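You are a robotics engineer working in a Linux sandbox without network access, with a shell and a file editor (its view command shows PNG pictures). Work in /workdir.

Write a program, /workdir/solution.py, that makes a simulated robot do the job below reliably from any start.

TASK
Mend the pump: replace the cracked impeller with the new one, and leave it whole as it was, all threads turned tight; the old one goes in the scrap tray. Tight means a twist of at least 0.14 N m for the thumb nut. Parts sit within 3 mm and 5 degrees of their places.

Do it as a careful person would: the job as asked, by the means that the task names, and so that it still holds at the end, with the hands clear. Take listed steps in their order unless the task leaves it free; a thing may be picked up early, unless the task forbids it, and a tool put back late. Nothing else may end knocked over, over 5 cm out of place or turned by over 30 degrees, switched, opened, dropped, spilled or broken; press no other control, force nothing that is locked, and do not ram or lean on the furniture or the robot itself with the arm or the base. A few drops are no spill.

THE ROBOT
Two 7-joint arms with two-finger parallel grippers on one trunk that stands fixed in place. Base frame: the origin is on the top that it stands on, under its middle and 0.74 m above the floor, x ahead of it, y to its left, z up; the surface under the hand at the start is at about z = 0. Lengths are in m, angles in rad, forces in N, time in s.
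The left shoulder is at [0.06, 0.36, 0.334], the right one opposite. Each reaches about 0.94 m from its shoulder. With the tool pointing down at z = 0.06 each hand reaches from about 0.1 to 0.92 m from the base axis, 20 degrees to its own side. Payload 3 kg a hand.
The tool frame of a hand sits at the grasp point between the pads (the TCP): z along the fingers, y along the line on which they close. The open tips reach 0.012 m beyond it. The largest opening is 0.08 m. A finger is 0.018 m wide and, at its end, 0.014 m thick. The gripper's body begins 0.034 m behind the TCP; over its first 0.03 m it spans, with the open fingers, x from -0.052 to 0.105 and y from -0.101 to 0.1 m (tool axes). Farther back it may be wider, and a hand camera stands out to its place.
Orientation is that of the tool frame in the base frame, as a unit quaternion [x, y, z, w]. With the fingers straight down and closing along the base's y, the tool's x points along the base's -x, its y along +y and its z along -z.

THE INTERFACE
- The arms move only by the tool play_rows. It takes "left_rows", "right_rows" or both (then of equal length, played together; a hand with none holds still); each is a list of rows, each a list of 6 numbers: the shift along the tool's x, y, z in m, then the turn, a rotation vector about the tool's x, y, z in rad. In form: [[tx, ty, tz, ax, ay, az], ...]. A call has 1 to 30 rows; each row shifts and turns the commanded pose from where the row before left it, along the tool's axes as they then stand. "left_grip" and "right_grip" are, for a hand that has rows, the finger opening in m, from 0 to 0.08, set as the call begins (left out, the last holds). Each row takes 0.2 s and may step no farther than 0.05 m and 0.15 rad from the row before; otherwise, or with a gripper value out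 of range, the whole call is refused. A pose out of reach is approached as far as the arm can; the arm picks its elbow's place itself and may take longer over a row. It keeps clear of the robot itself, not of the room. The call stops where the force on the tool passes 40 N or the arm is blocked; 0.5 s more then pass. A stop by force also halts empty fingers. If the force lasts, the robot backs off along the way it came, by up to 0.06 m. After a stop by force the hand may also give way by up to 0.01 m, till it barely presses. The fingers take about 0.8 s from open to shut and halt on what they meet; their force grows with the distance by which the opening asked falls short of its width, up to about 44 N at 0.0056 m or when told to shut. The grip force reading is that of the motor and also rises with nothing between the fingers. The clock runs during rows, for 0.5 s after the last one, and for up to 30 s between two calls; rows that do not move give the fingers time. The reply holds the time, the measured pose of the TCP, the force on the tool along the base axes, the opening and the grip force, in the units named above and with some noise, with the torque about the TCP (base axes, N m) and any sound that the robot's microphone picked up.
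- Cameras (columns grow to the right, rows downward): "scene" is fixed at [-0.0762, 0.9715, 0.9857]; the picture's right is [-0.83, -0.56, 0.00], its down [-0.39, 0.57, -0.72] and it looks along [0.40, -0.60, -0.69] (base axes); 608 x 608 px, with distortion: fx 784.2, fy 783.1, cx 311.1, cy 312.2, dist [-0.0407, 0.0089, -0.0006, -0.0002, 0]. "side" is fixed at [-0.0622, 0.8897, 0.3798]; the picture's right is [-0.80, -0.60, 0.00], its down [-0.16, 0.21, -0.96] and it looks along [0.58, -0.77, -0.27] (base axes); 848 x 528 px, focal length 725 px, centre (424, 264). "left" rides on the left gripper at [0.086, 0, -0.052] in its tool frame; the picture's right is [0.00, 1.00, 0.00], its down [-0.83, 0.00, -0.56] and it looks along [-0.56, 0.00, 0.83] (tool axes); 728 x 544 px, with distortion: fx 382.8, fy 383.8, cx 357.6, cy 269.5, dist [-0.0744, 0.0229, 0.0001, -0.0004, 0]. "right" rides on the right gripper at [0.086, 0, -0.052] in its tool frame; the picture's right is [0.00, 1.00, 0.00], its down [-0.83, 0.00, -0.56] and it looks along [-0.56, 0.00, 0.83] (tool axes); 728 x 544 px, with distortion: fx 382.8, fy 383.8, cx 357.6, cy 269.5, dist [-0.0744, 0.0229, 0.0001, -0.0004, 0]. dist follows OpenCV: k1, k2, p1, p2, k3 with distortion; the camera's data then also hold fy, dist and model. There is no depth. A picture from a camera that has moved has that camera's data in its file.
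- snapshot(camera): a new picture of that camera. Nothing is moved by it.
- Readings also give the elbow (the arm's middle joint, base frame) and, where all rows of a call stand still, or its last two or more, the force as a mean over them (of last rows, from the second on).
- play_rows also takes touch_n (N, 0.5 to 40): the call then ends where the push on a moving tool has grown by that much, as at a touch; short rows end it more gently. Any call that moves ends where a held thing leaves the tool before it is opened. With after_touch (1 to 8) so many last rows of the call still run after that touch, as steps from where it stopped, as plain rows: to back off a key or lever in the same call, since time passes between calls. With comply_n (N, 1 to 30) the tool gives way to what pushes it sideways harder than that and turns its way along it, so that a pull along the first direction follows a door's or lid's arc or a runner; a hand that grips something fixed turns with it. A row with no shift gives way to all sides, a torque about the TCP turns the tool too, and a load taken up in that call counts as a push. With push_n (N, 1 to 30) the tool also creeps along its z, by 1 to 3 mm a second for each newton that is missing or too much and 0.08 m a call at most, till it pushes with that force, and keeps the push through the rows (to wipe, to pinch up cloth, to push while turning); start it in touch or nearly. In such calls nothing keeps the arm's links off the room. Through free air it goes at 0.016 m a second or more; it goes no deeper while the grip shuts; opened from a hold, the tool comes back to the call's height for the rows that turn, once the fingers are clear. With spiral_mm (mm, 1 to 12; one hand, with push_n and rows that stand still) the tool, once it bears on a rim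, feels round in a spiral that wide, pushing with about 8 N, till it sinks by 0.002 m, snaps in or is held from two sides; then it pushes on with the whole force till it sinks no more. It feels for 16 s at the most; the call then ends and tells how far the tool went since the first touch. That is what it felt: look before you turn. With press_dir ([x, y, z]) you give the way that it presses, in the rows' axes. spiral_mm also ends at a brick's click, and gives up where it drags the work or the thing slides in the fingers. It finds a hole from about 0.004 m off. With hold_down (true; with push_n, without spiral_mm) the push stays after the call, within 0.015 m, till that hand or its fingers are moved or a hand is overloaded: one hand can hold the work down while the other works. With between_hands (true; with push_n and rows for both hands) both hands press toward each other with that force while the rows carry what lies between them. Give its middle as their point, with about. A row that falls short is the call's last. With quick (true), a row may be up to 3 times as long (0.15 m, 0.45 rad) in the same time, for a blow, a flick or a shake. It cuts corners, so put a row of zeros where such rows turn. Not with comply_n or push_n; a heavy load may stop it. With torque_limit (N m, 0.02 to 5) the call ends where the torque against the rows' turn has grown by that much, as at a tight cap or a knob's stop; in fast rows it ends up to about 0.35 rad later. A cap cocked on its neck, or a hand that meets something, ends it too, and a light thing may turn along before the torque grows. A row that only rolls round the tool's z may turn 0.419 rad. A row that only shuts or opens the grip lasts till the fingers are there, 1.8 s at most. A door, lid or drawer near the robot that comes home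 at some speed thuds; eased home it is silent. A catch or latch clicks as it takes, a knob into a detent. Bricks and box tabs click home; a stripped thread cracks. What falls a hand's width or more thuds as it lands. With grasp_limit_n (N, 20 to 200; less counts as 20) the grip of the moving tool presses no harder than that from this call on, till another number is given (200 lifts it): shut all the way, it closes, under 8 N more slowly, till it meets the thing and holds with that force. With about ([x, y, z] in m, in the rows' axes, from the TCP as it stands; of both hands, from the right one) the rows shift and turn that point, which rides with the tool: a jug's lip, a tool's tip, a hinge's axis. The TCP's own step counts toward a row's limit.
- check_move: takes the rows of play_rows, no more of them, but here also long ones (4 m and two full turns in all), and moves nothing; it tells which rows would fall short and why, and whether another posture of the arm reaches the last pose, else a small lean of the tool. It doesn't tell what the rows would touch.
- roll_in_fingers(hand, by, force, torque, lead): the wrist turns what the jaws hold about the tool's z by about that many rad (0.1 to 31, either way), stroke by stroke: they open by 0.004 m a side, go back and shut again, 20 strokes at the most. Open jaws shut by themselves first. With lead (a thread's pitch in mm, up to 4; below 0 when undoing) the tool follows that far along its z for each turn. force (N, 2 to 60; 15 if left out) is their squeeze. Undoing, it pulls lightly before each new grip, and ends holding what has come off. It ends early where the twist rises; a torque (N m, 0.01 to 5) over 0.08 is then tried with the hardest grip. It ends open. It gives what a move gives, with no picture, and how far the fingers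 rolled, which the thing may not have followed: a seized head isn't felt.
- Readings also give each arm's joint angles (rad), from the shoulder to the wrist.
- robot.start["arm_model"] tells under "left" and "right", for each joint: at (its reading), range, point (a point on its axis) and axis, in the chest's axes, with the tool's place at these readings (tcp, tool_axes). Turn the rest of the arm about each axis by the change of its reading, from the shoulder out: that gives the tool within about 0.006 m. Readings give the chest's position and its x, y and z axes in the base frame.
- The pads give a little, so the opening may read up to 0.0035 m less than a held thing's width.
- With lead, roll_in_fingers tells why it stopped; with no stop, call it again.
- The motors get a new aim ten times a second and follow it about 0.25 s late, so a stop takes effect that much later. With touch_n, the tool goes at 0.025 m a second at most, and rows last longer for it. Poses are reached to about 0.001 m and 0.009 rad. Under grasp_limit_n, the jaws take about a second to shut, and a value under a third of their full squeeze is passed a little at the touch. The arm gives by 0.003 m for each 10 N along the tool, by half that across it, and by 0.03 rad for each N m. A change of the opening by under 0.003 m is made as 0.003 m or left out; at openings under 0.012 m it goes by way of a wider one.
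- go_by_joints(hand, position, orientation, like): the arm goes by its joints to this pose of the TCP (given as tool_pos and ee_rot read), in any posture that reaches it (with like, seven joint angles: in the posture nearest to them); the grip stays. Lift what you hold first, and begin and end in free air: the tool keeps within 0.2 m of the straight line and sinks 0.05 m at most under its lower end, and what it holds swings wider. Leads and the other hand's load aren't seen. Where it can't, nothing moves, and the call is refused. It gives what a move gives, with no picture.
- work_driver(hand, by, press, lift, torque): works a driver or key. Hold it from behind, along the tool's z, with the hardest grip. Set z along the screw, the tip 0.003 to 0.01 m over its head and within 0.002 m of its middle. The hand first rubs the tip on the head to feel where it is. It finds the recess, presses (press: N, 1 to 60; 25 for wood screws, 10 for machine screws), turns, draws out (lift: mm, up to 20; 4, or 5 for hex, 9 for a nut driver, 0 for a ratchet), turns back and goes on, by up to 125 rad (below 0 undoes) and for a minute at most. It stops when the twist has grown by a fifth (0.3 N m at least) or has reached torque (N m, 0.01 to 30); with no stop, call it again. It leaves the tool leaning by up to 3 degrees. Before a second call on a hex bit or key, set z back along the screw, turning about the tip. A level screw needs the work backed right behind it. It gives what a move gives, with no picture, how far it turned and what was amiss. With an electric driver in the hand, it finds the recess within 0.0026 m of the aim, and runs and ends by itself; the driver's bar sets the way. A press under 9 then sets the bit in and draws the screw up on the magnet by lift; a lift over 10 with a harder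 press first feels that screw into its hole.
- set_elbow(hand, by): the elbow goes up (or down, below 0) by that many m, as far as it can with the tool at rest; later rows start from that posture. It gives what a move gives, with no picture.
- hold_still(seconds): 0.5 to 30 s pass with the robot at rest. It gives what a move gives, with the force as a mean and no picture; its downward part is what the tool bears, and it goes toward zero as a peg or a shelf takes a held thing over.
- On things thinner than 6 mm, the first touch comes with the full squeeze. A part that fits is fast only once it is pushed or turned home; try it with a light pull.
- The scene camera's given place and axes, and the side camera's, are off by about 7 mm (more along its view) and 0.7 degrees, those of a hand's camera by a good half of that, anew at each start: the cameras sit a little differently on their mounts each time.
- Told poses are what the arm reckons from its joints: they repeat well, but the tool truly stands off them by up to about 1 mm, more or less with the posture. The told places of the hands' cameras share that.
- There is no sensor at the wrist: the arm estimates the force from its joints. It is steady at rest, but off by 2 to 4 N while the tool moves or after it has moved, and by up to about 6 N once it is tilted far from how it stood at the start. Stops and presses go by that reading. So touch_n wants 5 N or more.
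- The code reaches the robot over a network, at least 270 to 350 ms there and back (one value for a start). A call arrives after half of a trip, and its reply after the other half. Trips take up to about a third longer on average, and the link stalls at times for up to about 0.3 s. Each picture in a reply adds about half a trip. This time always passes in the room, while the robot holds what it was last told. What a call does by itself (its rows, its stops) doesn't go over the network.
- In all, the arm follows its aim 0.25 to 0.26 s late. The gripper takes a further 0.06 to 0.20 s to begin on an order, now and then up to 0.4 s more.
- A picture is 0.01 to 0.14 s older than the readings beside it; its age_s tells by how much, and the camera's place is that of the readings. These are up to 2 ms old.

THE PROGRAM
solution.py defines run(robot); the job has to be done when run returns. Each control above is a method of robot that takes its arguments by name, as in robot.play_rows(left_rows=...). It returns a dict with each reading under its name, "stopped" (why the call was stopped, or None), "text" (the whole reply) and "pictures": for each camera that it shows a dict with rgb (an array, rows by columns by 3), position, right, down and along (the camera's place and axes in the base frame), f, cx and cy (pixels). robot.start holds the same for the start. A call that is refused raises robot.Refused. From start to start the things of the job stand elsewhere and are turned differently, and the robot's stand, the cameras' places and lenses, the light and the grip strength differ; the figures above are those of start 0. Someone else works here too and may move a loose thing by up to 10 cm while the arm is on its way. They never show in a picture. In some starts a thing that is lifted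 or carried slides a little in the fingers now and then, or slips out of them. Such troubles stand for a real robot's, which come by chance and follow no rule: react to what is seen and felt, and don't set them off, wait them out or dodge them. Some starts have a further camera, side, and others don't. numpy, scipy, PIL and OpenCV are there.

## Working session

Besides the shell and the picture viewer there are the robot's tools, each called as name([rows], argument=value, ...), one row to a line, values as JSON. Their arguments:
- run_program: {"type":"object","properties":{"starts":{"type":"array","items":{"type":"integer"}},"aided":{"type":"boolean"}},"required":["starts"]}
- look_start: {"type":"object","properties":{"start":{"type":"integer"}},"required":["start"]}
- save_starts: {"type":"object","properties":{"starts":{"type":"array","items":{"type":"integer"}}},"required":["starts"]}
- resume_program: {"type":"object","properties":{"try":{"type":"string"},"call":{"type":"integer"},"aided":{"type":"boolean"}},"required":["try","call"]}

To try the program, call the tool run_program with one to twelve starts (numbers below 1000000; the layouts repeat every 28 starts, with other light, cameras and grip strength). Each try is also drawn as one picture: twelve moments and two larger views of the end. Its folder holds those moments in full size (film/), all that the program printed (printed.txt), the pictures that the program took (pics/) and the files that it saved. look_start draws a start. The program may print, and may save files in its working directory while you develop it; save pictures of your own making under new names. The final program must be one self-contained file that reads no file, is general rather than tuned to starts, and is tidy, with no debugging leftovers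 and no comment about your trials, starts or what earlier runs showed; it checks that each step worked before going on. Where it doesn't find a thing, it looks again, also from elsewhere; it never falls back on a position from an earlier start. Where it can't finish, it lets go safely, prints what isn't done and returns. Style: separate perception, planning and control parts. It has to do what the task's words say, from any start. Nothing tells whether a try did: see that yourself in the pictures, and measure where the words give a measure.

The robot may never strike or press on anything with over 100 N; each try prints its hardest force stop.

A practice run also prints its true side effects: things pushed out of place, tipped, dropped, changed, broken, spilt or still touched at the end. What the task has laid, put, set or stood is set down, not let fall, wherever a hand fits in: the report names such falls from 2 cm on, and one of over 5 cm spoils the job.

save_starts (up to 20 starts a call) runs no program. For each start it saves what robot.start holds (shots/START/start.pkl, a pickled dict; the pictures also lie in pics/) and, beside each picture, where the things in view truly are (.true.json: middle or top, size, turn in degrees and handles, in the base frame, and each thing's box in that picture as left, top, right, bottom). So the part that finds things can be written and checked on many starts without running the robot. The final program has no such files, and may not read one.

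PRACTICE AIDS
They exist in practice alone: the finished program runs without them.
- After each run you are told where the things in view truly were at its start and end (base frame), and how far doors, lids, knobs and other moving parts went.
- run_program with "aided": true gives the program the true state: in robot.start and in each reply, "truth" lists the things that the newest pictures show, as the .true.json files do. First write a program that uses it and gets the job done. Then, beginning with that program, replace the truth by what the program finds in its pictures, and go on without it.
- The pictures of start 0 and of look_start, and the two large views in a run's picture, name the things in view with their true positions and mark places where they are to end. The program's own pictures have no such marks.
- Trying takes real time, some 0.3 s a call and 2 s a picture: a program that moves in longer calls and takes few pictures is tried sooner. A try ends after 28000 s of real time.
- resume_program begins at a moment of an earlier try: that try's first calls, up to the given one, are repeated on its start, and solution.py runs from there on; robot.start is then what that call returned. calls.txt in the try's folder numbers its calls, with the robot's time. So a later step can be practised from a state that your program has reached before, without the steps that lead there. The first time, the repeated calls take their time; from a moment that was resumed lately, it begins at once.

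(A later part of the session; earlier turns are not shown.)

run_program(starts=[304,305,306,307,308,309,310,311], aided=false)

```text
start 304: the program ran to its end; ended at 1429 s after 603 calls; force stops 1, the hardest at 40 N; side effects: none; picture: runs/039_start304/film.png
truly, at the start (base frame, m): pump jig middle [0.157, -0.069, 0.047], turned -100.0 degrees; pump housing middle [0.165, -0.078, 0.081], turned -100.0 degrees; new impeller middle [0.268, 0.233, 0.015], turned -86.0 degrees; thumb nut middle [0.202, -0.077, 0.091], turned -100.0 degrees; thumb nut middle [0.142, -0.025, 0.091], turned -100.0 degrees; thumb nut middle [0.127, -0.104, 0.091], turned -100.0 degrees; scrap top [0.294, -0.339, 0.004], turned -81.0 degrees; pump leaflet middle [0.515, -0.021, 0.133], turned -90.0 degrees; scrap tray middle [0.294, -0.339, 0.01], turned -81.0 degrees; spares tray middle [0.281, 0.198, 0.01], turned -86.0 degrees
truly, at the end (base frame, m): pump jig middle [0.157, -0.068, 0.047], turned -100.0 degrees; pump housing middle [0.165, -0.078, 0.081], turned -100.0 degrees; new impeller middle [0.157, -0.068, 0.068], turned -29.0 degrees; thumb nut middle [0.202, -0.076, 0.091], turned -75.0 degrees; thumb nut middle [0.141, -0.024, 0.091], turned -59.0 degrees; thumb nut middle [0.127, -0.103, 0.091], turned -2.0 degrees; cracked impeller middle [0.299, -0.346, 0.015], turned -72.0 degrees; scrap top [0.294, -0.339, 0.004], turned -81.0 degrees
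fit the new impeller: stopped in row 16 (right hand): the force on the tool passed its limit at 40 N (the readings are from after the stop); the commanded pose is now the measured one
fit the new impeller: the new impeller has been moved
fit the new impeller: the new impeller slipped out of the fingers
The pump is mended.

start 305: the program ran to its end; ended at 1350 s after 552 calls; force stops 0; side effects: none; picture: runs/039_start305/film.png
truly, at the start (base frame, m): pump jig middle [0.343, 0.105, 0.047], turned -78.0 degrees; pump housing middle [0.353, 0.1, 0.081], turned -78.0 degrees; new impeller middle [0.384, 0.355, 0.015], turned -94.0 degrees; thumb nut middle [0.388, 0.115, 0.091], turned -78.0 degrees; thumb nut middle [0.312, 0.14, 0.091], turned -78.0 degrees; thumb nut middle [0.328, 0.062, 0.091], turned -78.0 degrees; cracked impeller middle [0.343, 0.105, 0.068], turned -78.0 degrees; scrap top [0.342, -0.187, 0.004], turned -81.0 degrees; pump leaflet middle [0.603, 0.104, 0.133], turned -88.0 degrees; spares tray middle [0.391, 0.32, 0.01], turned -94.0 degrees; yellow t-shirt middle [0.375, 0.614, 0.035], its own corners (two of the hem, then the upper outer ends) [[0.38, 0.694, 0.002], [0.398, 0.618, 0.001], [0.277, 0.597, 0.001], [0.448, 0.674, 0.003]], the middle of its top edge [0.322, 0.522, 0.002], 17% lying open; scrap tray middle [0.342, -0.187, 0.01], turned -81.0 degrees
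truly, at the end (base frame, m): pump jig middle [0.342, 0.107, 0.047], turned -78.0 degrees; pump housing middle [0.353, 0.101, 0.081], turned -79.0 degrees; new impeller middle [0.342, 0.107, 0.068], turned 158.0 degrees; thumb nut middle [0.387, 0.116, 0.091], turned -34.0 degrees; thumb nut middle [0.312, 0.141, 0.091], turned 161.0 degrees; thumb nut middle [0.328, 0.063, 0.091], turned 17.0 degrees; cracked impeller middle [0.336, -0.182, 0.015], turned -55.0 degrees; scrap top [0.342, -0.188, 0.004], turned -81.0 degrees; yellow t-shirt middle [0.375, 0.614, 0.035], its own corners (two of the hem, then the upper outer ends) [[0.38, 0.694, 0.002], [0.398, 0.618, 0.001], [0.277, 0.597, 0.001], [0.448, 0.674, 0.003]], the middle of its top edge [0.322, 0.522, 0.002], 17% lying open
screw on thumb nut 3: out of reach
The pump is mended.

start 306: the program ran to its end; ended at 1402 s after 584 calls; force stops 1, the hardest at 40 N; side effects: none; picture: runs/039_start306/film.png
truly, at the start (base frame, m): pump jig middle [0.176, 0.085, 0.047], turned -110.0 degrees; pump housing middle [0.182, 0.075, 0.081], turned -110.0 degrees; new impeller middle [0.315, 0.37, 0.015], turned -100.0 degrees; thumb nut middle [0.219, 0.069, 0.091], turned -110.0 degrees; thumb nut middle [0.168, 0.131, 0.091], turned -110.0 degrees; thumb nut middle [0.14, 0.056, 0.091], turned -110.0 degrees; cracked impeller middle [0.176, 0.085, 0.068], turned -110.0 degrees; scrap top [0.249, -0.227, 0.004], turned -75.0 degrees; pump leaflet middle [0.508, -0.029, 0.133], turned -85.0 degrees; spares tray middle [0.319, 0.334, 0.01], turned -100.0 degrees; yellow t-shirt middle [0.275, 0.564, 0.035], its own corners (two of the hem, then the upper outer ends) [[0.28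, 0.644, 0.002], [0.298, 0.568, 0.001], [0.177, 0.547, 0.001], [0.348, 0.624, 0.003]], the middle of its top edge [0.222, 0.472, 0.002], 17% lying open; scrap tray middle [0.249, -0.227, 0.01], turned -75.0 degrees
truly, at the end (base frame, m): pump jig middle [0.177, 0.084, 0.047], turned -115.0 degrees; pump housing middle [0.182, 0.073, 0.081], turned -115.0 degrees; new impeller middle [0.177, 0.084, 0.068], turned -103.0 degrees; thumb nut middle [0.219, 0.065, 0.091], turned -31.0 degrees; thumb nut middle [0.173, 0.13, 0.091], turned -50.0 degrees; thumb nut middle [0.14, 0.058, 0.091], turned -73.0 degrees; cracked impeller middle [0.252, -0.23, 0.015], turned -49.0 degrees; scrap top [0.249, -0.228, 0.004], turned -75.0 degrees; yellow t-shirt middle [0.275, 0.564, 0.035], its own corners (two of the hem, then the upper outer ends) [[0.28, 0.644, 0.002], [0.298, 0.568, 0.001], [0.177, 0.547, 0.001], [0.348, 0.624, 0.003]], the middle of its top edge [0.222, 0.472, 0.002], 17% lying open
put the housing back: the housing has been moved
screw on thumb nut 3: stopped in row 4 (right hand): the force on the tool passed its limit at 40 N (the readings are from after the stop); the commanded pose is now the measured one
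The pump is mended.

start 307: the program ran to its end; ended at 1269 s after 535 calls; force stops 0; side effects: none; picture: runs/039_start307/film.png
truly, at the start (base frame, m): pump jig middle [0.233, 0.019, 0.047], turned -56.0 degrees; pump housing middle [0.246, 0.018, 0.081], turned -56.0 degrees; new impeller middle [0.358, 0.281, 0.015], turned -95.0 degrees; thumb nut middle [0.272, 0.045, 0.091], turned -56.0 degrees; thumb nut middle [0.192, 0.04, 0.091], turned -56.0 degrees; thumb nut middle [0.236, -0.026, 0.091], turned -56.0 degrees; cracked impeller middle [0.233, 0.019, 0.068], turned -56.0 degrees; scrap top [0.348, -0.303, 0.004], turned -77.0 degrees; pump leaflet middle [0.565, 0.066, 0.133], turned -86.0 degrees; spares tray middle [0.365, 0.245, 0.01], turned -95.0 degrees; scrap tray middle [0.348, -0.303, 0.01], turned -77.0 degrees
truly, at the end (base frame, m): pump jig middle [0.231, 0.015, 0.047], turned -56.0 degrees; pump housing middle [0.243, 0.013, 0.081], turned -56.0 degrees; new impeller middle [0.231, 0.015, 0.068], turned -76.0 degrees; thumb nut middle [0.269, 0.041, 0.091], turned 167.0 degrees; thumb nut middle [0.189, 0.035, 0.091], turned -12.0 degrees; thumb nut middle [0.234, -0.031, 0.091], turned 17.0 degrees; cracked impeller middle [0.353, -0.305, 0.015], turned -14.0 degrees; scrap top [0.348, -0.303, 0.004], turned -77.0 degrees; yellow t-shirt middle [0.325, 0.514, 0.035], its own corners (two of the hem, then the upper outer ends) [[0.329, 0.594, 0.002], [0.348, 0.519, 0.001], [0.227, 0.497, 0.001], [0.398, 0.574, 0.003]], the middle of its top edge [0.272, 0.422, 0.002], 17% lying open
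The pump is mended.

start 308: the program ran to its end; ended at 1295 s after 550 calls; force stops 0; side effects: none; picture: runs/039_start308/film.png
truly, at the start (base frame, m): pump jig middle [0.284, 0.13, 0.047], turned -134.0 degrees; pump housing middle [0.285, 0.118, 0.081], turned -134.0 degrees; new impeller middle [0.351, 0.391, 0.015], turned -109.0 degrees; thumb nut middle [0.317, 0.098, 0.091], turned -134.0 degrees; thumb nut middle [0.295, 0.175, 0.091], turned -134.0 degrees; thumb nut middle [0.24, 0.118, 0.091], turned -134.0 degrees; scrap top [0.343, -0.191, 0.004], turned -61.0 degrees; pump leaflet middle [0.565, 0.075, 0.133], turned -90.0 degrees; yellow t-shirt middle [0.325, 0.614, 0.035], its own corners (two of the hem, then the upper outer ends) [[0.33, 0.694, 0.002], [0.348, 0.618, 0.001], [0.227, 0.597, 0.001], [0.398, 0.674, 0.003]], the middle of its top edge [0.272, 0.522, 0.002], 17% lying open; spares tray middle [0.349, 0.355, 0.01], turned -109.0 degrees; scrap tray middle [0.343, -0.191, 0.01], turned -61.0 degrees
truly, at the end (base frame, m): pump jig middle [0.281, 0.128, 0.047], turned -136.0 degrees; pump housing middle [0.282, 0.116, 0.081], turned -135.0 degrees; new impeller middle [0.281, 0.128, 0.068], turned 133.0 degrees; thumb nut middle [0.313, 0.096, 0.091], turned -86.0 degrees; thumb nut middle [0.294, 0.173, 0.091], turned -92.0 degrees; thumb nut middle [0.237, 0.117, 0.091], turned -114.0 degrees; cracked impeller middle [0.34, -0.191, 0.015], turned -171.0 degrees; scrap top [0.343, -0.191, 0.004], turned -61.0 degrees; yellow t-shirt middle [0.325, 0.614, 0.035], its own corners (two of the hem, then the upper outer ends) [[0.33, 0.694, 0.002], [0.348, 0.618, 0.001], [0.227, 0.597, 0.001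], [0.398, 0.674, 0.003]], the middle of its top edge [0.272, 0.522, 0.002], 17% lying open
The pump is mended.

start 309: the program ran to its end; ended at 1304 s after 549 calls; force stops 0; side effects: none; picture: runs/039_start309/film.png
truly, at the start (base frame, m): pump jig middle [0.264, -0.053, 0.047], turned -58.0 degrees; pump housing middle [0.277, -0.055, 0.081], turned -58.0 degrees; new impeller middle [0.395, 0.238, 0.015], turned -122.0 degrees; thumb nut middle [0.303, -0.028, 0.091], turned -58.0 degrees; thumb nut middle [0.224, -0.032, 0.091], turned -58.0 degrees; thumb nut middle [0.266, -0.099, 0.091], turned -58.0 degrees; cracked impeller middle [0.264, -0.053, 0.068], turned -58.0 degrees; scrap top [0.388, -0.322, 0.004], turned -106.0 degrees; scrap tray middle [0.388, -0.322, 0.01], turned -106.0 degrees; pump leaflet middle [0.621, -0.106, 0.133], turned -87.0 degrees; spares tray middle [0.386, 0.203, 0.01], turned -122.0 degrees; yellow t-shirt middle [0.375, 0.464, 0.035], its own corners (two of the hem, then the upper outer ends) [[0.38, 0.544, 0.002], [0.398, 0.468, 0.001], [0.277, 0.447, 0.001], [0.448, 0.524, 0.003]], the middle of its top edge [0.322, 0.372, 0.002], 17% lying open
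truly, at the end (base frame, m): pump jig middle [0.264, -0.052, 0.047], turned -57.0 degrees; pump housing middle [0.276, -0.054, 0.081], turned -57.0 degrees; new impeller middle [0.264, -0.052, 0.068], turned -75.0 degrees; thumb nut middle [0.302, -0.027, 0.091], turned -15.0 degrees; thumb nut middle [0.223, -0.031, 0.091], turned -6.0 degrees; thumb nut middle [0.266, -0.098, 0.091], turned 123.0 degrees; cracked impeller middle [0.384, -0.328, 0.015], turned -36.0 degrees; scrap top [0.388, -0.322, 0.004], turned -106.0 degrees
screw on thumb nut 3: the thumb nut has been moved
The pump is mended.

start 310: the program ran to its end; ended at 1302 s after 557 calls; force stops 0; side effects: none; picture: runs/039_start310/film.png
truly, at the start (base frame, m): pump jig middle [0.231, 0.074, 0.047], turned -114.0 degrees; pump housing middle [0.237, 0.063, 0.081], turned -114.0 degrees; new impeller middle [0.285, 0.402, 0.015], turned -122.0 degrees; thumb nut middle [0.273, 0.056, 0.091], turned -114.0 degrees; thumb nut middle [0.226, 0.12, 0.091], turned -114.0 degrees; thumb nut middle [0.194, 0.047, 0.091], turned -114.0 degrees; cracked impeller middle [0.231, 0.074, 0.068], turned -114.0 degrees; scrap top [0.298, -0.138, 0.004], turned -96.0 degrees; pump leaflet middle [0.502, 0.168, 0.133], turned -90.0 degrees; spares tray middle [0.275, 0.367, 0.01], turned -122.0 degrees; yellow t-shirt middle [0.275, 0.614, 0.035], its own corners (two of the hem, then the upper outer ends) [[0.279, 0.694, 0.002], [0.298, 0.619, 0.001], [0.176, 0.597, 0.001], [0.348, 0.674, 0.003]], the middle of its top edge [0.222, 0.522, 0.002], 17% lying open; scrap tray middle [0.298, -0.138, 0.01], turned -96.0 degrees
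truly, at the end (base frame, m): pump jig middle [0.232, 0.073, 0.047], turned -115.0 degrees; pump housing middle [0.238, 0.061, 0.081], turned -115.0 degrees; new impeller middle [0.232, 0.073, 0.068], turned 10.0 degrees; thumb nut middle [0.274, 0.053, 0.091], turned 157.0 degrees; thumb nut middle [0.228, 0.119, 0.091], turned 130.0 degrees; thumb nut middle [0.195, 0.046, 0.091], turned 122.0 degrees; cracked impeller middle [0.3, -0.136, 0.015], turned -162.0 degrees; scrap top [0.298, -0.138, 0.004], turned -96.0 degrees; yellow t-shirt middle [0.275, 0.614, 0.035], its own corners (two of the hem, then the upper outer ends) [[0.279, 0.694, 0.002], [0.298, 0.619, 0.001], [0.176, 0.597, 0.001], [0.348, 0.674, 0.003]], the middle of its top edge [0.222, 0.522, 0.002], 17% lying open
The pump is mended.

start 311: the program ran to its end; ended at 1329 s after 553 calls; force stops 0; side effects: none; picture: runs/039_start311/film.png
truly, at the start (base frame, m): pump jig middle [0.4, 0.104, 0.047], turned -94.0 degrees; pump housing middle [0.409, 0.096, 0.081], turned -94.0 degrees; new impeller middle [0.376, 0.397, 0.015], turned -110.0 degrees; thumb nut middle [0.446, 0.101, 0.091], turned -94.0 degrees; thumb nut middle [0.38, 0.146, 0.091], turned -94.0 degrees; thumb nut middle [0.375, 0.066, 0.091], turned -94.0 degrees; scrap top [0.379, -0.183, 0.004], turned -98.0 degrees; pump leaflet middle [0.616, 0.089, 0.133], turned -93.0 degrees; yellow t-shirt middle [0.375, 0.614, 0.035], its own corners (two of the hem, then the upper outer ends) [[0.38, 0.694, 0.002], [0.398, 0.618, 0.001], [0.277, 0.597, 0.001], [0.448, 0.674, 0.003]], the middle of its top edge [0.322, 0.522, 0.002], 17% lying open; spares tray middle [0.373, 0.361, 0.01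], turned -110.0 degrees; scrap tray middle [0.379, -0.183, 0.01], turned -98.0 degrees
truly, at the end (base frame, m): pump jig middle [0.398, 0.102, 0.047], turned -94.0 degrees; pump housing middle [0.406, 0.094, 0.081], turned -95.0 degrees; new impeller middle [0.398, 0.102, 0.068], turned 138.0 degrees; thumb nut middle [0.444, 0.099, 0.091], turned -65.0 degrees; thumb nut middle [0.378, 0.144, 0.091], turned -48.0 degrees; thumb nut middle [0.372, 0.064, 0.091], turned 96.0 degrees; cracked impeller middle [0.378, -0.18, 0.015], turned -93.0 degrees; scrap top [0.38, -0.184, 0.004], turned -98.0 degrees; yellow t-shirt middle [0.375, 0.614, 0.035], its own corners (two of the hem, then the upper outer ends) [[0.38, 0.694, 0.002], [0.398, 0.618, 0.001], [0.277, 0.597, 0.001], [0.448, 0.674, 0.003]], the middle of its top edge [0.322, 0.522, 0.002], 17% lying open
The pump is mended.
```

```bash
cd /workdir; cat src/50_arm.py; cat dev/pic.py; grep -n -v "play_rows$" runs/039_start304/calls.txt | sed -n 1,400p | awk '$2>560 && $2<900' | cut -c1-200
```

```text
# ======================================================================================================================
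# Control
# ======================================================================================================================

class Setback(Exception):
    """Something didn't work out that may on another try."""


class Obstacle(Setback):
    """An arm didn't get to a pose, so that the next try should choose another."""


def needed(value, lack):
    """The value, unless it is None."""
    if value is None:
        raise Setback(lack)
    return value


class Arm:
    """Moves one arm and reads its senses."""

    def __init__(self, robot, hand, planner):
        self.robot, self.hand, self.planner = robot, hand, planner
        self.mount, self.gains = np.zeros(6), None          # of its camera
        self.item = self.hold = None                        # what it carries, and that thing's frame seen from the tool
        self.way_back = []                                  # the last swing, reversed
        self.report = ""                                    # the text of the last reply
        self.read(robot.start)
        self.adopt_pose()

    def read(self, reply):
        self.tool = Frame(np.array(reply[self.hand + "_tool_pos"], float),
                          Rotation.from_quat(reply[self.hand + "_ee_rot"]).as_matrix())
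        self.joints, self.opening = reply[self.hand + "_joint angles"], reply[self.hand + "_opening"]

    def adopt_pose(self):
        """Take the measured pose for the commanded one, as the robot does after a stop."""
        model, axes = self.planner.model, self.tool.axes
        yaw = model.heading(self.tool.p) - model.sense * self.joints[6]
        yaw += wrap(np.arctan2(-axes[0, 1], axes[1, 1]) - yaw)
        self.command, self.aim = self.tool, Pose(self.tool.p, yaw, np.arctan2(axes[2, 0], -axes[2, 2]))

    def shun(self, pose, reason, turns=(0,)):
        """Have the planner avoid this pose, turned by these angles, for now. Returns the setback to raise."""
        self.planner.shunned += [pose.turned(angle) for angle in turns]
        return Obstacle(reason)

    def order(self, control, goal, **arguments):
        """Give one order that ends at goal. Returns whether it ended early, at a touch or twist that it waited for."""
        reply = control(**arguments)
        self.read(reply)
        self.report, feeling = reply["text"], "spiral_mm" in arguments
        stop = reply["stopped"] or ("out of reach" if "out of reach" in self.report else "")
        if feeling or stop and "row's line" not in self.report:
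            self.adopt_pose()
        else:
            self.aim = goal.at(self.tool.p[2]) if stop else goal
            self.command = self.aim.frame
        if self.item and self.opening < self.item.part.width / 2:
            self.item.place = upright(at_height(self.tool.carry(self.hold).p, 0))
            lost, self.item = self.item, None
            raise Setback(f"the {lost.part.name} slipped out of the fingers")
        if stop and "asked" not in stop and not feeling:
            raise self.shun(goal, stop) if "blocked" in stop or "reach" in stop else Setback(stop)
        return bool(stop)

    def play(self, poses, grip=None, **options):
        """Pass through these poses, a row for each."""
        frames = [self.command] + [pose.frame for pose in poses]
        steps = [a.relative(b) for a, b in zip(frames, frames[1:])]
        options[self.hand + "_rows"] = [np.r_[step.p, rotation_vector(step.axes)].round(7).tolist() for step in steps]
        if grip is not None:
            options[self.hand + "_grip"] = grip
        return self.order(self.robot.play_rows, poses[-1], **options)

    def slide(self, *goals, step=0.02, **options):
        """Go in straight lines through poses near by."""
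        poses = []
        for a, b in zip((self.aim, *goals), goals):
            shift, turn = np.linalg.norm(b.p - a.p), np.hypot(b.yaw - a.yaw, b.lean - a.lean)
            count = min(int(max(shift / step, turn / 0.1)) + 1, 28)
            poses += [Pose(*(x + (y - x) * (i + 1) / count for x, y in zip(a, b))) for i in range(count)]
        return self.play(poses, **options)

    def rise(self, by, step=0.01):
        self.slide(self.aim.moved(UP * by), step=step)

    def lower(self, z, force=6.0, step=0.003):
        """Go straight down to that height or till something pushes back. Returns whether it did."""
        return self.slide(self.aim.at(z), step=step, touch_n=force)

    def come_down(self, z):
        """Go straight down to that height, where nothing should be in the way."""
        if self.lower(z, 8.0, 0.01) and self.tool.p[2] > z + 0.002:
            self.rise(0.004)
            if self.lower(z, 8.0, 0.01) and self.tool.p[2] > z + 0.002:
                raise self.shun(self.aim, "something is in the hand's way")

    def grip(self, opening):
        self.play([self.aim], opening)

    def stroke(self, goal, grip, step=0.4, **options):
        """Set the fingers at the goal's place, then roll to its yaw. Returns whether the twist asked for ended it."""
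        start, count = goal._replace(yaw=self.aim.yaw), int(abs(goal.yaw - self.aim.yaw) / step) + 1
        yaws = np.linspace(start.yaw, goal.yaw, count + 1)
        return self.play([start] + [goal._replace(yaw=yaw) for yaw in yaws], grip, **options)

    def swing(self, start, end):
        """Rise to start and go to end by the joints. Returns whether the robot accepts that."""
        if self.aim.p[2] < start.p[2] - 0.001:
            self.slide(start)
        try:
            self.order(self.robot.go_by_joints, end, hand=self.hand, position=end.p.tolist(),
                       orientation=Rotation.from_matrix(end.frame.axes).as_quat().tolist(),
                       like=self.planner.model.solve(end).tolist())
        except self.robot.Refused:
            self.planner.refused.append(end.p)
            return False
        self.way_back = [(end, start)]
        return True

    def route_to(self, goal):
        """The swings to above goal, or None. Out of a tight place they lead back the way it was entered."""
        load = [self.hold.point(piece) for piece in self.item.part.pieces] if self.item else []
        swept = np.vstack([HAND, *fingers(self.opening), *load])
        route = self.planner.route(self.aim, goal, swept)
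        if route is None and self.way_back and apart(self.aim.p, self.way_back[0][0].p) < 0.02:
            route = self.planner.route(self.way_back[0][1], goal, swept)
            return route and self.way_back + route
        return route

    def travel(self, goal):
        """Go to any pose: up as far as needed, across, and down. Where a swing is refused, go another way."""
        refused = self.planner.refused = []
        route = self.route_to(goal)
        while route and not all(self.swing(start, end) for start, end in route):
            route = self.route_to(goal) if len(refused) < 3 else None
        if route is None:
            raise self.shun(goal, "there is no free way for the hand", np.arange(4) * np.pi / 4 if refused else (0,))
        if goal.p[2] < self.aim.p[2] - 0.001:
            self.come_down(goal.p[2])

    def look(self):
        """A view from the hand's camera."""
        picture = self.robot.snapshot(camera=self.hand)["pictures"][self.hand]
        if self.gains is None:
            self.gains = colour_gains(picture)
        return View(picture, self.tool, self.opening, self.mount, self.gains)

    def clasp(self, item):
        """Shut the fingers, and check that they have met the item."""
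        self.grip(0.0)
        width = item.part.width
        if not (width / 2 < self.opening < item.opening if item.tipped else abs(self.opening - width) < 0.003):
            raise Setback(f"the fingers didn't meet the {item.part.name}")

    def take(self, item, frame):
        """Count the item, which stood at frame when the fingers shut, as carried from now on."""
        self.item, self.hold = item, self.tool.relative(frame)
        item.fitted, item.place, item.doubtful = False, None, True

    def let_go(self, part):
        """Open the fingers and draw the hand off the part."""
        self.grip(max(part.opening, self.opening + 0.01))
        self.rise(0.035)

    def release(self):
        """Leave the carried item where it is."""
        item, self.item = self.item, None
        item.place = self.tool.carry(self.hold)
        self.let_go(item.part)

    def bear_on(self, rim, depth):
        """Lower the carried part past the pose in which it would stand on a rim, till it bears on something.
        Returns whether it has sunk in by depth."""
        self.slide(rim.at(self.aim.p[2]))
        if self.lower(rim.p[2] + 0.003):
            raise Setback(f"the {self.item.part.name} has shifted in the fingers")
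        self.lower(rim.p[2] - depth - 0.003, step=0.002)
        return self.tool.p[2] < rim.p[2] - depth

    def feel_round(self):
        """Press the carried part on the rim that bears it, and feel round for the way in."""
        start = self.tool.p
        self.play([self.aim] * 2, push_n=8, spiral_mm=3, press_dir=(-UP @ self.command.axes).tolist())
        if apart(self.tool.p, start) > 0.005:
            raise Setback(f"the {self.item.part.name} has slid off its place")

    def holds_fast(self):
        """Whether the gripped thing withstands a light pull. If it does, the hand gives way again."""
        start, before = self.aim, self.tool.p[2]
        self.rise(0.004, step=0.002)
        if self.tool.p[2] - before > 0.002:
            return False
        self.slide(start, step=0.002)
        return True
exec(open('/workdir/dev/util.py').read())
import json
def picture(run,name):
    d=json.load(open(f'/workdir/runs/{run}/pics/{name}.json')); d['rgb']=cv2.imread(f'/workdir/runs/{run}/pics/{name}.png')[:,:,::-1].copy(); return d
def tool_of(pic):
    cam=Frame(np.array(pic['position']),np.array([pic['right'],pic['down'],pic['along']]).T)
    C=np.array([[0,1,0],[-.829,0,-.559],[-.559,0,.829]]).T
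    R=cam.axes@C.T; return Frame(cam.p-R@CAMERA,R)
241:241 566.4 s go_by_joints
243:243 571.6 s snapshot
247:247 578.8 s snapshot
248:248 584.8 s snapshot
249:249 588.2 s go_by_joints
250:250 588.5 s snapshot
251:251 597.9 s go_by_joints
252:252 598.1 s snapshot
253:253 607.1 s go_by_joints
255:255 613.0 s go_by_joints
257:257 625.5 s snapshot
263:263 647.1 s go_by_joints
265:265 648.5 s snapshot
268:268 657.0 s go_by_joints
269:269 657.2 s snapshot
273:273 664.5 s snapshot
275:275 675.8 s go_by_joints
277:277 681.2 s go_by_joints
278:278 684.4 s go_by_joints
280:280 686.0 s snapshot
283:283 695.2 s go_by_joints
284:284 697.8 s go_by_joints
285:285 701.1 s go_by_joints
287:287 704.0 s snapshot
288:288 713.5 s go_by_joints
289:289 713.8 s snapshot
291:291 722.1 s go_by_joints
292:292 722.4 s snapshot
297:297 736.0 s go_by_joints
300:300 742.6 s go_by_joints
301:301 742.9 s snapshot
302:302 752.5 s go_by_joints
303:303 752.8 s snapshot
305:305 761.5 s go_by_joints
306:306 761.8 s snapshot
312:312 778.0 s go_by_joints
314:314 779.8 s snapshot
318:318 787.0 s snapshot
320:320 798.2 s go_by_joints
322:322 803.8 s go_by_joints
323:323 807.0 s go_by_joints
325:325 808.6 s snapshot
331:331 821.8 s go_by_joints
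332:332 822.0 s snapshot
340:340 839.9 s snapshot
343:343 846.6 s go_by_joints
345:345 849.5 s snapshot
351:351 866.0 s go_by_joints
353:353 867.4 s snapshot
360:360 880.8 s snapshot
363:363 886.9 s go_by_joints
365:365 891.6 s snapshot
```

View /workdir/runs/039_start304/film.png

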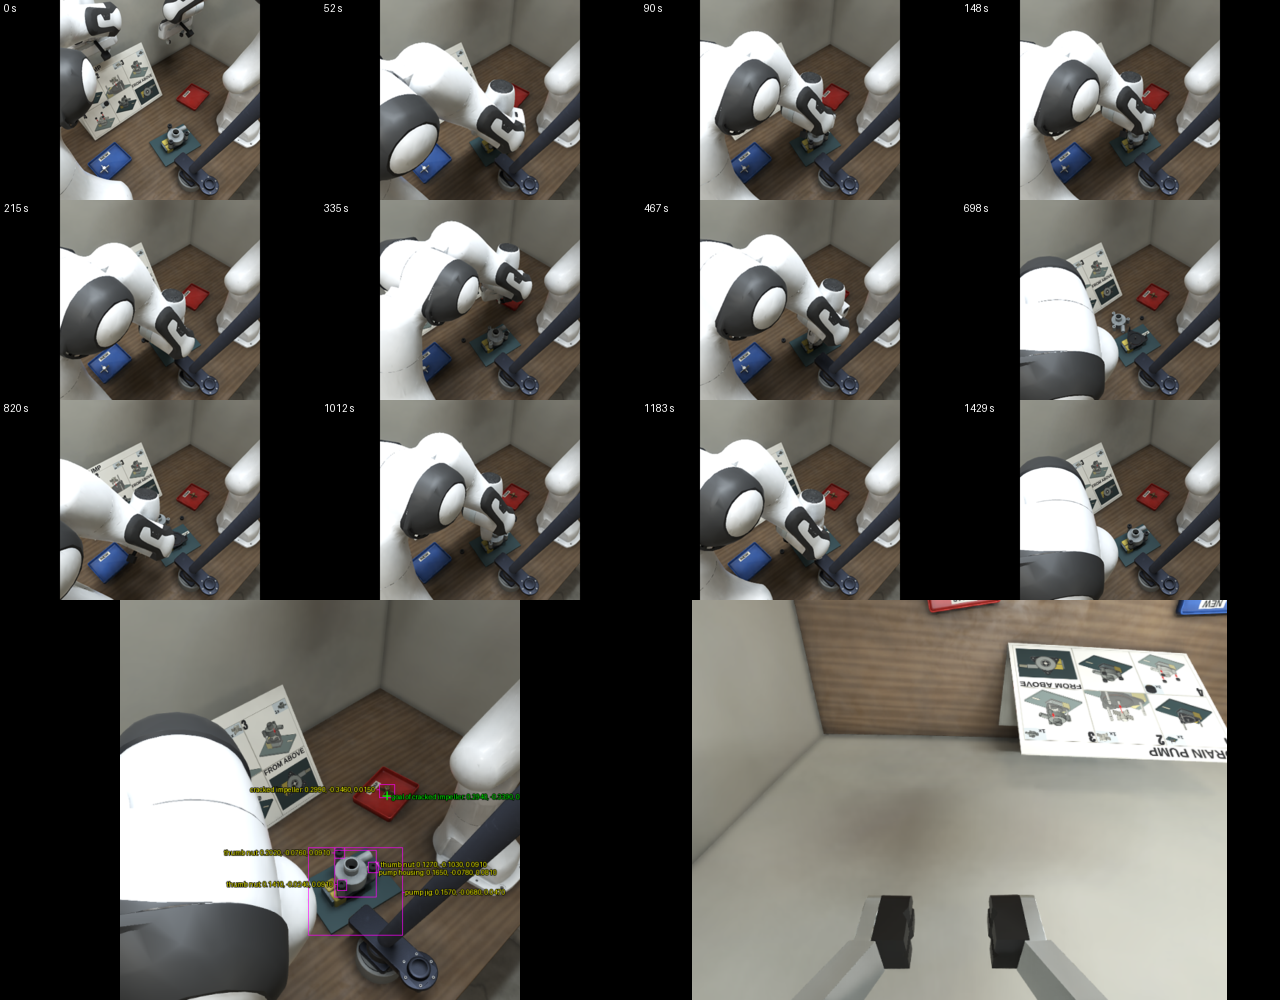

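View /workdir/runs/039_start306/film.png

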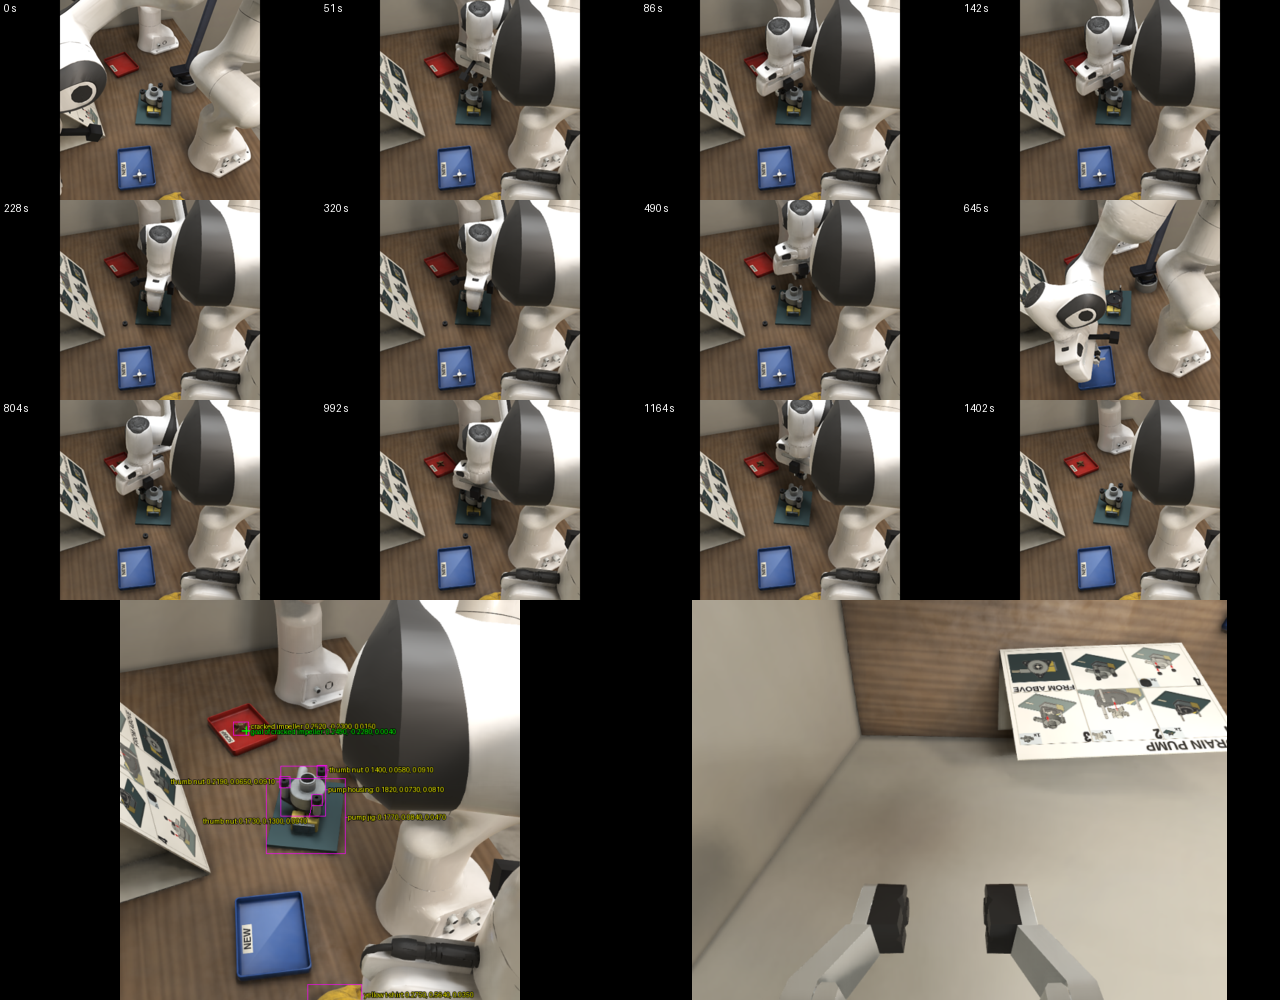

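```bash
cd /workdir; cat dev/build.sh; cat dev/lg.py; ls dev; dev/build.sh dev "" ; tail -60 solution.py
```

```text
#!/bin/bash
# build.sh final | build.sh dev [stop-step-prefix] [extra.py]
cd /workdir
cat src/[1-6]*.py > solution.py
if [ "$1" = dev ]; then echo "STOP = '$2'" >> solution.py; cat dev/harness.py >> solution.py; [ -n "$3" ] && cat $3 >> solution.py; fi
python -m py_compile solution.py && wc -l solution.py
import pickle,sys,numpy as np
np.set_printoptions(precision=4,suppress=True,linewidth=250)
def show(run,a,b,name=None,only=None):
    for e in pickle.load(open(f'/workdir/runs/{run}/log.pkl','rb')):
        if not a<=e['n']<=b: continue
        r=e['r']; st='>'.join(e['stack'][-2:])
        if only and only not in '>'.join(e['stack']): continue
        if e['name']=='snapshot': o='look '+st
        else:
            h=e['hand']; p=np.array(r[h+'_tool_pos'])
            o='%s %s %s e%s y%.2f l%.2f F%s Mz%.2f op%.4f'%(h[0],'J' if e['name']=='go_by_joints' else e['stack'][-1] if e['stack'][-1]!='slide' else e['stack'][-2],p,np.round((p-e['cmd'])*1e3,1),e['goal'][1],e['goal'][2],np.array(r[h+'_contact_force']),r[h+'_moment'][2],r[h+'_opening'])
            if r['stopped']: o+=' STOP' if 'asked' in r['stopped'] else ' STOP '+r['stopped'][:90]
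            x=[l for l in r['text'].split('\n') if not l.startswith(('head pan','left_','right_','chest','time_s','truth','left joints','right joints','stopped'))]
            if x: o+=' '+'|'.join(x)[:100]
        if name:
            t=[t for t in r.get('truth',[]) if name in t['name'] and 'centre' in t]
            if t and e['name']!='snapshot': t=sorted(t,key=lambda t:np.linalg.norm(np.array(t['centre'])-p))[:1]
            o+=''.join(' T%s %d %d'%(t['centre'],t['yaw'],t['tilt']) for t in t)
        print(e['n'],o)
if __name__=='__main__': show(sys.argv[1],int(sys.argv[2]),int(sys.argv[3]),*sys.argv[4:])
base.py
build.sh
cal0R.pkl
core0.py
drop.py
ds.pkl
ds.py
ds2.pkl
ds2.py
ds3.pkl
ds3.py
ds4.py
dt.py
dt2.py
e1.py
e2.py
e3.py
ed.py
f1.py
harness.py
hue.py
hue2.py
k1.py
kin.py
layouts.py
lg.py
m1.py
m2.py
m3.py
m4.py
mk.sh
mkr.sh
mont.py
p1.py
p2.py
p3.py
p4.py
p5.py
peek.py
pic.py
q1.py
r1.py
ref.py
ref2.py
refus.py
refus2.py
s1.py
s2.py
sh2.py
show.py
slips.py
sun.py
t1.py
t2.py
t3.py
util.py
vis.py
x1.py
x10.py
x2.py
x3.py
x4.py
x5.py
x6.py
x7.py
x8.py
x9.py
1757 solution.py
            print("Not done: " + "; ".join(name for name, _ in steps[index:]))
            return
    print("The pump is mended.")
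STOP = ''


# ---- development harness ----
import pickle, time, traceback, sys
np.set_printoptions(precision=4, suppress=True, linewidth=200)
LOG, NOTE = [], open('note.txt', 'w')
def note(*a): print(*a, file=NOTE, flush=True)
class Proxy:
    def __init__(s, robot):
        s.robot, s.start, s.Refused, s.n, s.last, s.pics = robot, robot.start, robot.Refused, 0, robot.start, 0
    def __getattr__(s, name):
        def call(**kw):
            stack = [f.name for f in traceback.extract_stack()[:-1] if f.name not in ('run', '_run', '<module>', 'attempt', 'order', 'play', 'w', 'main', '<genexpr>', 'look', 'inner')]
            s.n += 1
            r = getattr(s.robot, name)(**kw)
            if name != 'snapshot': s.last = r
            s.reply = r
            LOG.append(dict(n=s.n, name=name, kw=kw, stack=stack[-6:], r={k: v for k, v in r.items() if k != 'pictures'}))
            return r
        return call
_order, _look, _attempt, _run = Arm.order, Arm.look, Job.attempt, run
def order(self, control, goal, **kw):
    try: return _order(self, control, goal, **kw)
    finally:
        if LOG: LOG[-1].update(hand=self.hand, goal=(goal.p, goal.yaw, goal.lean), cmd=self.command.p, item=self.item and self.item.part.name, hold=self.item and tuple(self.hold))
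def look(self):
    v = _look(self); P = self.robot; pic = dict(P.reply['pictures'][self.hand])
    pic['rgb'] = cv2.imencode('.png', np.asarray(pic['rgb']))[1]
    sc = self.planner.scene
    pickle.dump(dict(pic=pic, truth=P.reply.get('truth'), p=self.tool.p, R=self.tool.axes, opening=self.opening, mount=self.mount, gains=self.gains,
                     pump=sc.pump and tuple(sc.pump), closed=sc.housing.fitted, item=self.item and self.item.part.name, hold=self.item and tuple(self.hold), stack=LOG[-1]['stack'], hand=self.hand), open('v%04d.pkl' % P.n, 'wb'))
    return v
def attempt(self, name, step, tries):
    P = self.arms[0].robot; note('==', name, 'call', P.n, 't', P.last['time_s'])
    if STOP and name.startswith(STOP): raise StopIteration
    def inner():
        try: step()
        except Setback as e: note('SETBACK call', P.n, e); raise
    try: return _attempt(self, name, inner, tries)
    finally: pickle.dump(LOG, open('log.pkl', 'wb'))
def brief(x):
    if isinstance(x, Fit): return brief(x.frame) + ' s=%.2f' % x.support
    if isinstance(x, Frame): return '%s yaw %.1f tilt %.1f' % (x.p, np.degrees(x.yaw), np.degrees(x.tilt))
    if isinstance(x, tuple): return ' '.join(map(brief, x))
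    return str(x)
def spy(name):
    f = globals()[name]
    def w(*a, **k):
        r = f(*a, **k); note('  ', LOG[-1]['n'], name, getattr(a[1], 'name', a[1] if isinstance(a[1], str) else ''), brief(r)); return r
    globals()[name] = w
for _n in ('search_pump', 'search_tray', 'search_leaflet', 'calibrate', 'refine_pump', 'find_part', 'refine_held', 'shows_ground', 'shows_part'): spy(_n)
Arm.order, Arm.look, Job.attempt = order, look, attempt
def run(robot):
    try: _run(Proxy(robot))
    except StopIteration: pass
    finally: pickle.dump(LOG, open('log.pkl', 'wb'))
```

run_program(starts=[304,305,306,309], aided=true)

```text
start 304: the program ran to its end; ended at 1335 s after 563 calls; force stops 0; side effects: none; picture: runs/040_start304/film.png
truly, at the start (base frame, m): pump jig middle [0.157, -0.069, 0.047], turned -100.0 degrees; pump housing middle [0.165, -0.078, 0.081], turned -100.0 degrees; new impeller middle [0.268, 0.233, 0.015], turned -86.0 degrees; thumb nut middle [0.202, -0.077, 0.091], turned -100.0 degrees; thumb nut middle [0.142, -0.025, 0.091], turned -100.0 degrees; thumb nut middle [0.127, -0.104, 0.091], turned -100.0 degrees; scrap top [0.294, -0.339, 0.004], turned -81.0 degrees; pump leaflet middle [0.515, -0.021, 0.133], turned -90.0 degrees; scrap tray middle [0.294, -0.339, 0.01], turned -81.0 degrees; spares tray middle [0.281, 0.198, 0.01], turned -86.0 degrees
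truly, at the end (base frame, m): pump jig middle [0.156, -0.067, 0.047], turned -101.0 degrees; pump housing middle [0.164, -0.077, 0.081], turned -101.0 degrees; new impeller middle [0.156, -0.067, 0.068], turned 44.0 degrees; thumb nut middle [0.201, -0.075, 0.091], turned -30.0 degrees; thumb nut middle [0.141, -0.023, 0.091], turned -60.0 degrees; thumb nut middle [0.126, -0.102, 0.091], turned -27.0 degrees; cracked impeller middle [0.299, -0.346, 0.015], turned -72.0 degrees; scrap top [0.294, -0.339, 0.004], turned -81.0 degrees
fit the new impeller: out of reach
The pump is mended.

start 305: the program ran to its end; ended at 1342 s after 559 calls; force stops 0; side effects: none; picture: runs/040_start305/film.png
truly, at the start (base frame, m): pump jig middle [0.343, 0.105, 0.047], turned -78.0 degrees; pump housing middle [0.353, 0.1, 0.081], turned -78.0 degrees; new impeller middle [0.384, 0.355, 0.015], turned -94.0 degrees; thumb nut middle [0.388, 0.115, 0.091], turned -78.0 degrees; thumb nut middle [0.312, 0.14, 0.091], turned -78.0 degrees; thumb nut middle [0.328, 0.062, 0.091], turned -78.0 degrees; cracked impeller middle [0.343, 0.105, 0.068], turned -78.0 degrees; scrap top [0.342, -0.187, 0.004], turned -81.0 degrees; pump leaflet middle [0.603, 0.104, 0.133], turned -88.0 degrees; spares tray middle [0.391, 0.32, 0.01], turned -94.0 degrees; yellow t-shirt middle [0.375, 0.614, 0.035], its own corners (two of the hem, then the upper outer ends) [[0.38, 0.694, 0.002], [0.398, 0.618, 0.001], [0.277, 0.597, 0.001], [0.448, 0.674, 0.003]], the middle of its top edge [0.322, 0.522, 0.002], 17% lying open; scrap tray middle [0.342, -0.187, 0.01], turned -81.0 degrees
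truly, at the end (base frame, m): pump jig middle [0.343, 0.106, 0.047], turned -79.0 degrees; pump housing middle [0.354, 0.1, 0.081], turned -78.0 degrees; new impeller middle [0.343, 0.106, 0.068], turned 157.0 degrees; thumb nut middle [0.388, 0.115, 0.091], turned -34.0 degrees; thumb nut middle [0.313, 0.141, 0.091], turned 93.0 degrees; thumb nut middle [0.328, 0.062, 0.091], turned -77.0 degrees; cracked impeller middle [0.336, -0.182, 0.015], turned -55.0 degrees; scrap top [0.342, -0.188, 0.004], turned -81.0 degrees; yellow t-shirt middle [0.375, 0.614, 0.035], its own corners (two of the hem, then the upper outer ends) [[0.38, 0.694, 0.002], [0.398, 0.618, 0.001], [0.277, 0.597, 0.001], [0.448, 0.674, 0.003]], the middle of its top edge [0.322, 0.522, 0.002], 17% lying open
screw on thumb nut 3: out of reach
The pump is mended.

start 306: the program ran to its end; ended at 1315 s after 554 calls; force stops 0; side effects: none; picture: runs/040_start306/film.png
truly, at the start (base frame, m): pump jig middle [0.176, 0.085, 0.047], turned -110.0 degrees; pump housing middle [0.182, 0.075, 0.081], turned -110.0 degrees; new impeller middle [0.315, 0.37, 0.015], turned -100.0 degrees; thumb nut middle [0.219, 0.069, 0.091], turned -110.0 degrees; thumb nut middle [0.168, 0.131, 0.091], turned -110.0 degrees; thumb nut middle [0.14, 0.056, 0.091], turned -110.0 degrees; cracked impeller middle [0.176, 0.085, 0.068], turned -110.0 degrees; scrap top [0.249, -0.227, 0.004], turned -75.0 degrees; pump leaflet middle [0.508, -0.029, 0.133], turned -85.0 degrees; spares tray middle [0.319, 0.334, 0.01], turned -100.0 degrees; yellow t-shirt middle [0.275, 0.564, 0.035], its own corners (two of the hem, then the upper outer ends) [[0.28, 0.644, 0.002], [0.298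, 0.568, 0.001], [0.177, 0.547, 0.001], [0.348, 0.624, 0.003]], the middle of its top edge [0.222, 0.472, 0.002], 17% lying open; scrap tray middle [0.249, -0.227, 0.01], turned -75.0 degrees
truly, at the end (base frame, m): pump jig middle [0.175, 0.084, 0.047], turned -111.0 degrees; pump housing middle [0.181, 0.073, 0.081], turned -111.0 degrees; new impeller middle [0.175, 0.084, 0.068], turned -103.0 degrees; thumb nut middle [0.218, 0.067, 0.091], turned -60.0 degrees; thumb nut middle [0.168, 0.129, 0.091], turned -63.0 degrees; thumb nut middle [0.139, 0.055, 0.091], turned -78.0 degrees; cracked impeller middle [0.252, -0.231, 0.015], turned -48.0 degrees; scrap top [0.249, -0.227, 0.004], turned -75.0 degrees; yellow t-shirt middle [0.275, 0.564, 0.035], its own corners (two of the hem, then the upper outer ends) [[0.28, 0.644, 0.002], [0.298, 0.568, 0.001], [0.177, 0.547, 0.001], [0.348, 0.624, 0.003]], the middle of its top edge [0.222, 0.472, 0.002], 17% lying open
The pump is mended.

start 309: the program ran to its end; ended at 1245 s after 533 calls; force stops 0; side effects: none; picture: runs/040_start309/film.png
truly, at the start (base frame, m): pump jig middle [0.264, -0.053, 0.047], turned -58.0 degrees; pump housing middle [0.277, -0.055, 0.081], turned -58.0 degrees; new impeller middle [0.395, 0.238, 0.015], turned -122.0 degrees; thumb nut middle [0.303, -0.028, 0.091], turned -58.0 degrees; thumb nut middle [0.224, -0.032, 0.091], turned -58.0 degrees; thumb nut middle [0.266, -0.099, 0.091], turned -58.0 degrees; cracked impeller middle [0.264, -0.053, 0.068], turned -58.0 degrees; scrap top [0.388, -0.322, 0.004], turned -106.0 degrees; scrap tray middle [0.388, -0.322, 0.01], turned -106.0 degrees; pump leaflet middle [0.621, -0.106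, 0.133], turned -87.0 degrees; spares tray middle [0.386, 0.203, 0.01], turned -122.0 degrees; yellow t-shirt middle [0.375, 0.464, 0.035], its own corners (two of the hem, then the upper outer ends) [[0.38, 0.544, 0.002], [0.398, 0.468, 0.001], [0.277, 0.447, 0.001], [0.448, 0.524, 0.003]], the middle of its top edge [0.322, 0.372, 0.002], 17% lying open
truly, at the end (base frame, m): pump jig middle [0.264, -0.049, 0.047], turned -57.0 degrees; pump housing middle [0.277, -0.051, 0.081], turned -57.0 degrees; new impeller middle [0.264, -0.049, 0.068], turned 105.0 degrees; thumb nut middle [0.303, -0.024, 0.091], turned -7.0 degrees; thumb nut middle [0.223, -0.029, 0.091], turned -2.0 degrees; thumb nut middle [0.267, -0.095, 0.091], turned -12.0 degrees; cracked impeller middle [0.384, -0.329, 0.015], turned -36.0 degrees; scrap top [0.388, -0.323, 0.004], turned -106.0 degrees
The pump is mended.
```

```bash
cd /workdir; dev/build.sh final; cmp solution.py old/solution_038.py && echo final-restored; grep -n -B3 -A3 SETBACK runs/040_start304/note.txt runs/040_start305/note.txt | cut -c1-220
```

```text
1700 solution.py
final-restored
runs/040_start304/note.txt-36-   250 search_tray blue [0.282 0.199 0.   ] yaw 94.0 tilt 0.0
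runs/040_start304/note.txt-37-   250 find_part new impeller [0.2685 0.2336 0.004 ] yaw 94.3 tilt 0.0
runs/040_start304/note.txt-38-   252 find_part new impeller [0.2687 0.2335 0.004 ] yaw 4.0 tilt 0.0
runs/040_start304/note.txt:39:SETBACK call 256 out of reach
runs/040_start304/note.txt-40-   259 search_tray blue [0.28   0.1985 0.    ] yaw 94.0 tilt 0.0
runs/040_start304/note.txt-41-   259 find_part new impeller [0.2679 0.2335 0.004 ] yaw 4.2 tilt 0.0
runs/040_start304/note.txt-42-   261 find_part new impeller [0.2684 0.2335 0.004 ] yaw 4.2 tilt 0.0
--
runs/040_start305/note.txt-51-   361 find_part thumb nut [ 0.2754 -0.0248  0.    ] yaw 0.6 tilt 0.0
runs/040_start305/note.txt-52-   369 refine_pump  [ 0.3429  0.1049 -0.    ] yaw -78.4 tilt 0.0
runs/040_start305/note.txt-53-== screw on thumb nut 3 call 420 t 1019.6
runs/040_start305/note.txt:54:SETBACK call 425 out of reach
runs/040_start305/note.txt-55-   428 search_tray blue [0.393  0.3235 0.    ] yaw 86.0 tilt 0.0
runs/040_start305/note.txt-56-   428 find_part thumb nut [0.2648 0.2377 0.    ] yaw -0.4 tilt 0.0
runs/040_start305/note.txt-57-   430 find_part thumb nut [ 0.2653  0.2374 -0.    ] yaw -0.4 tilt 0.0
```

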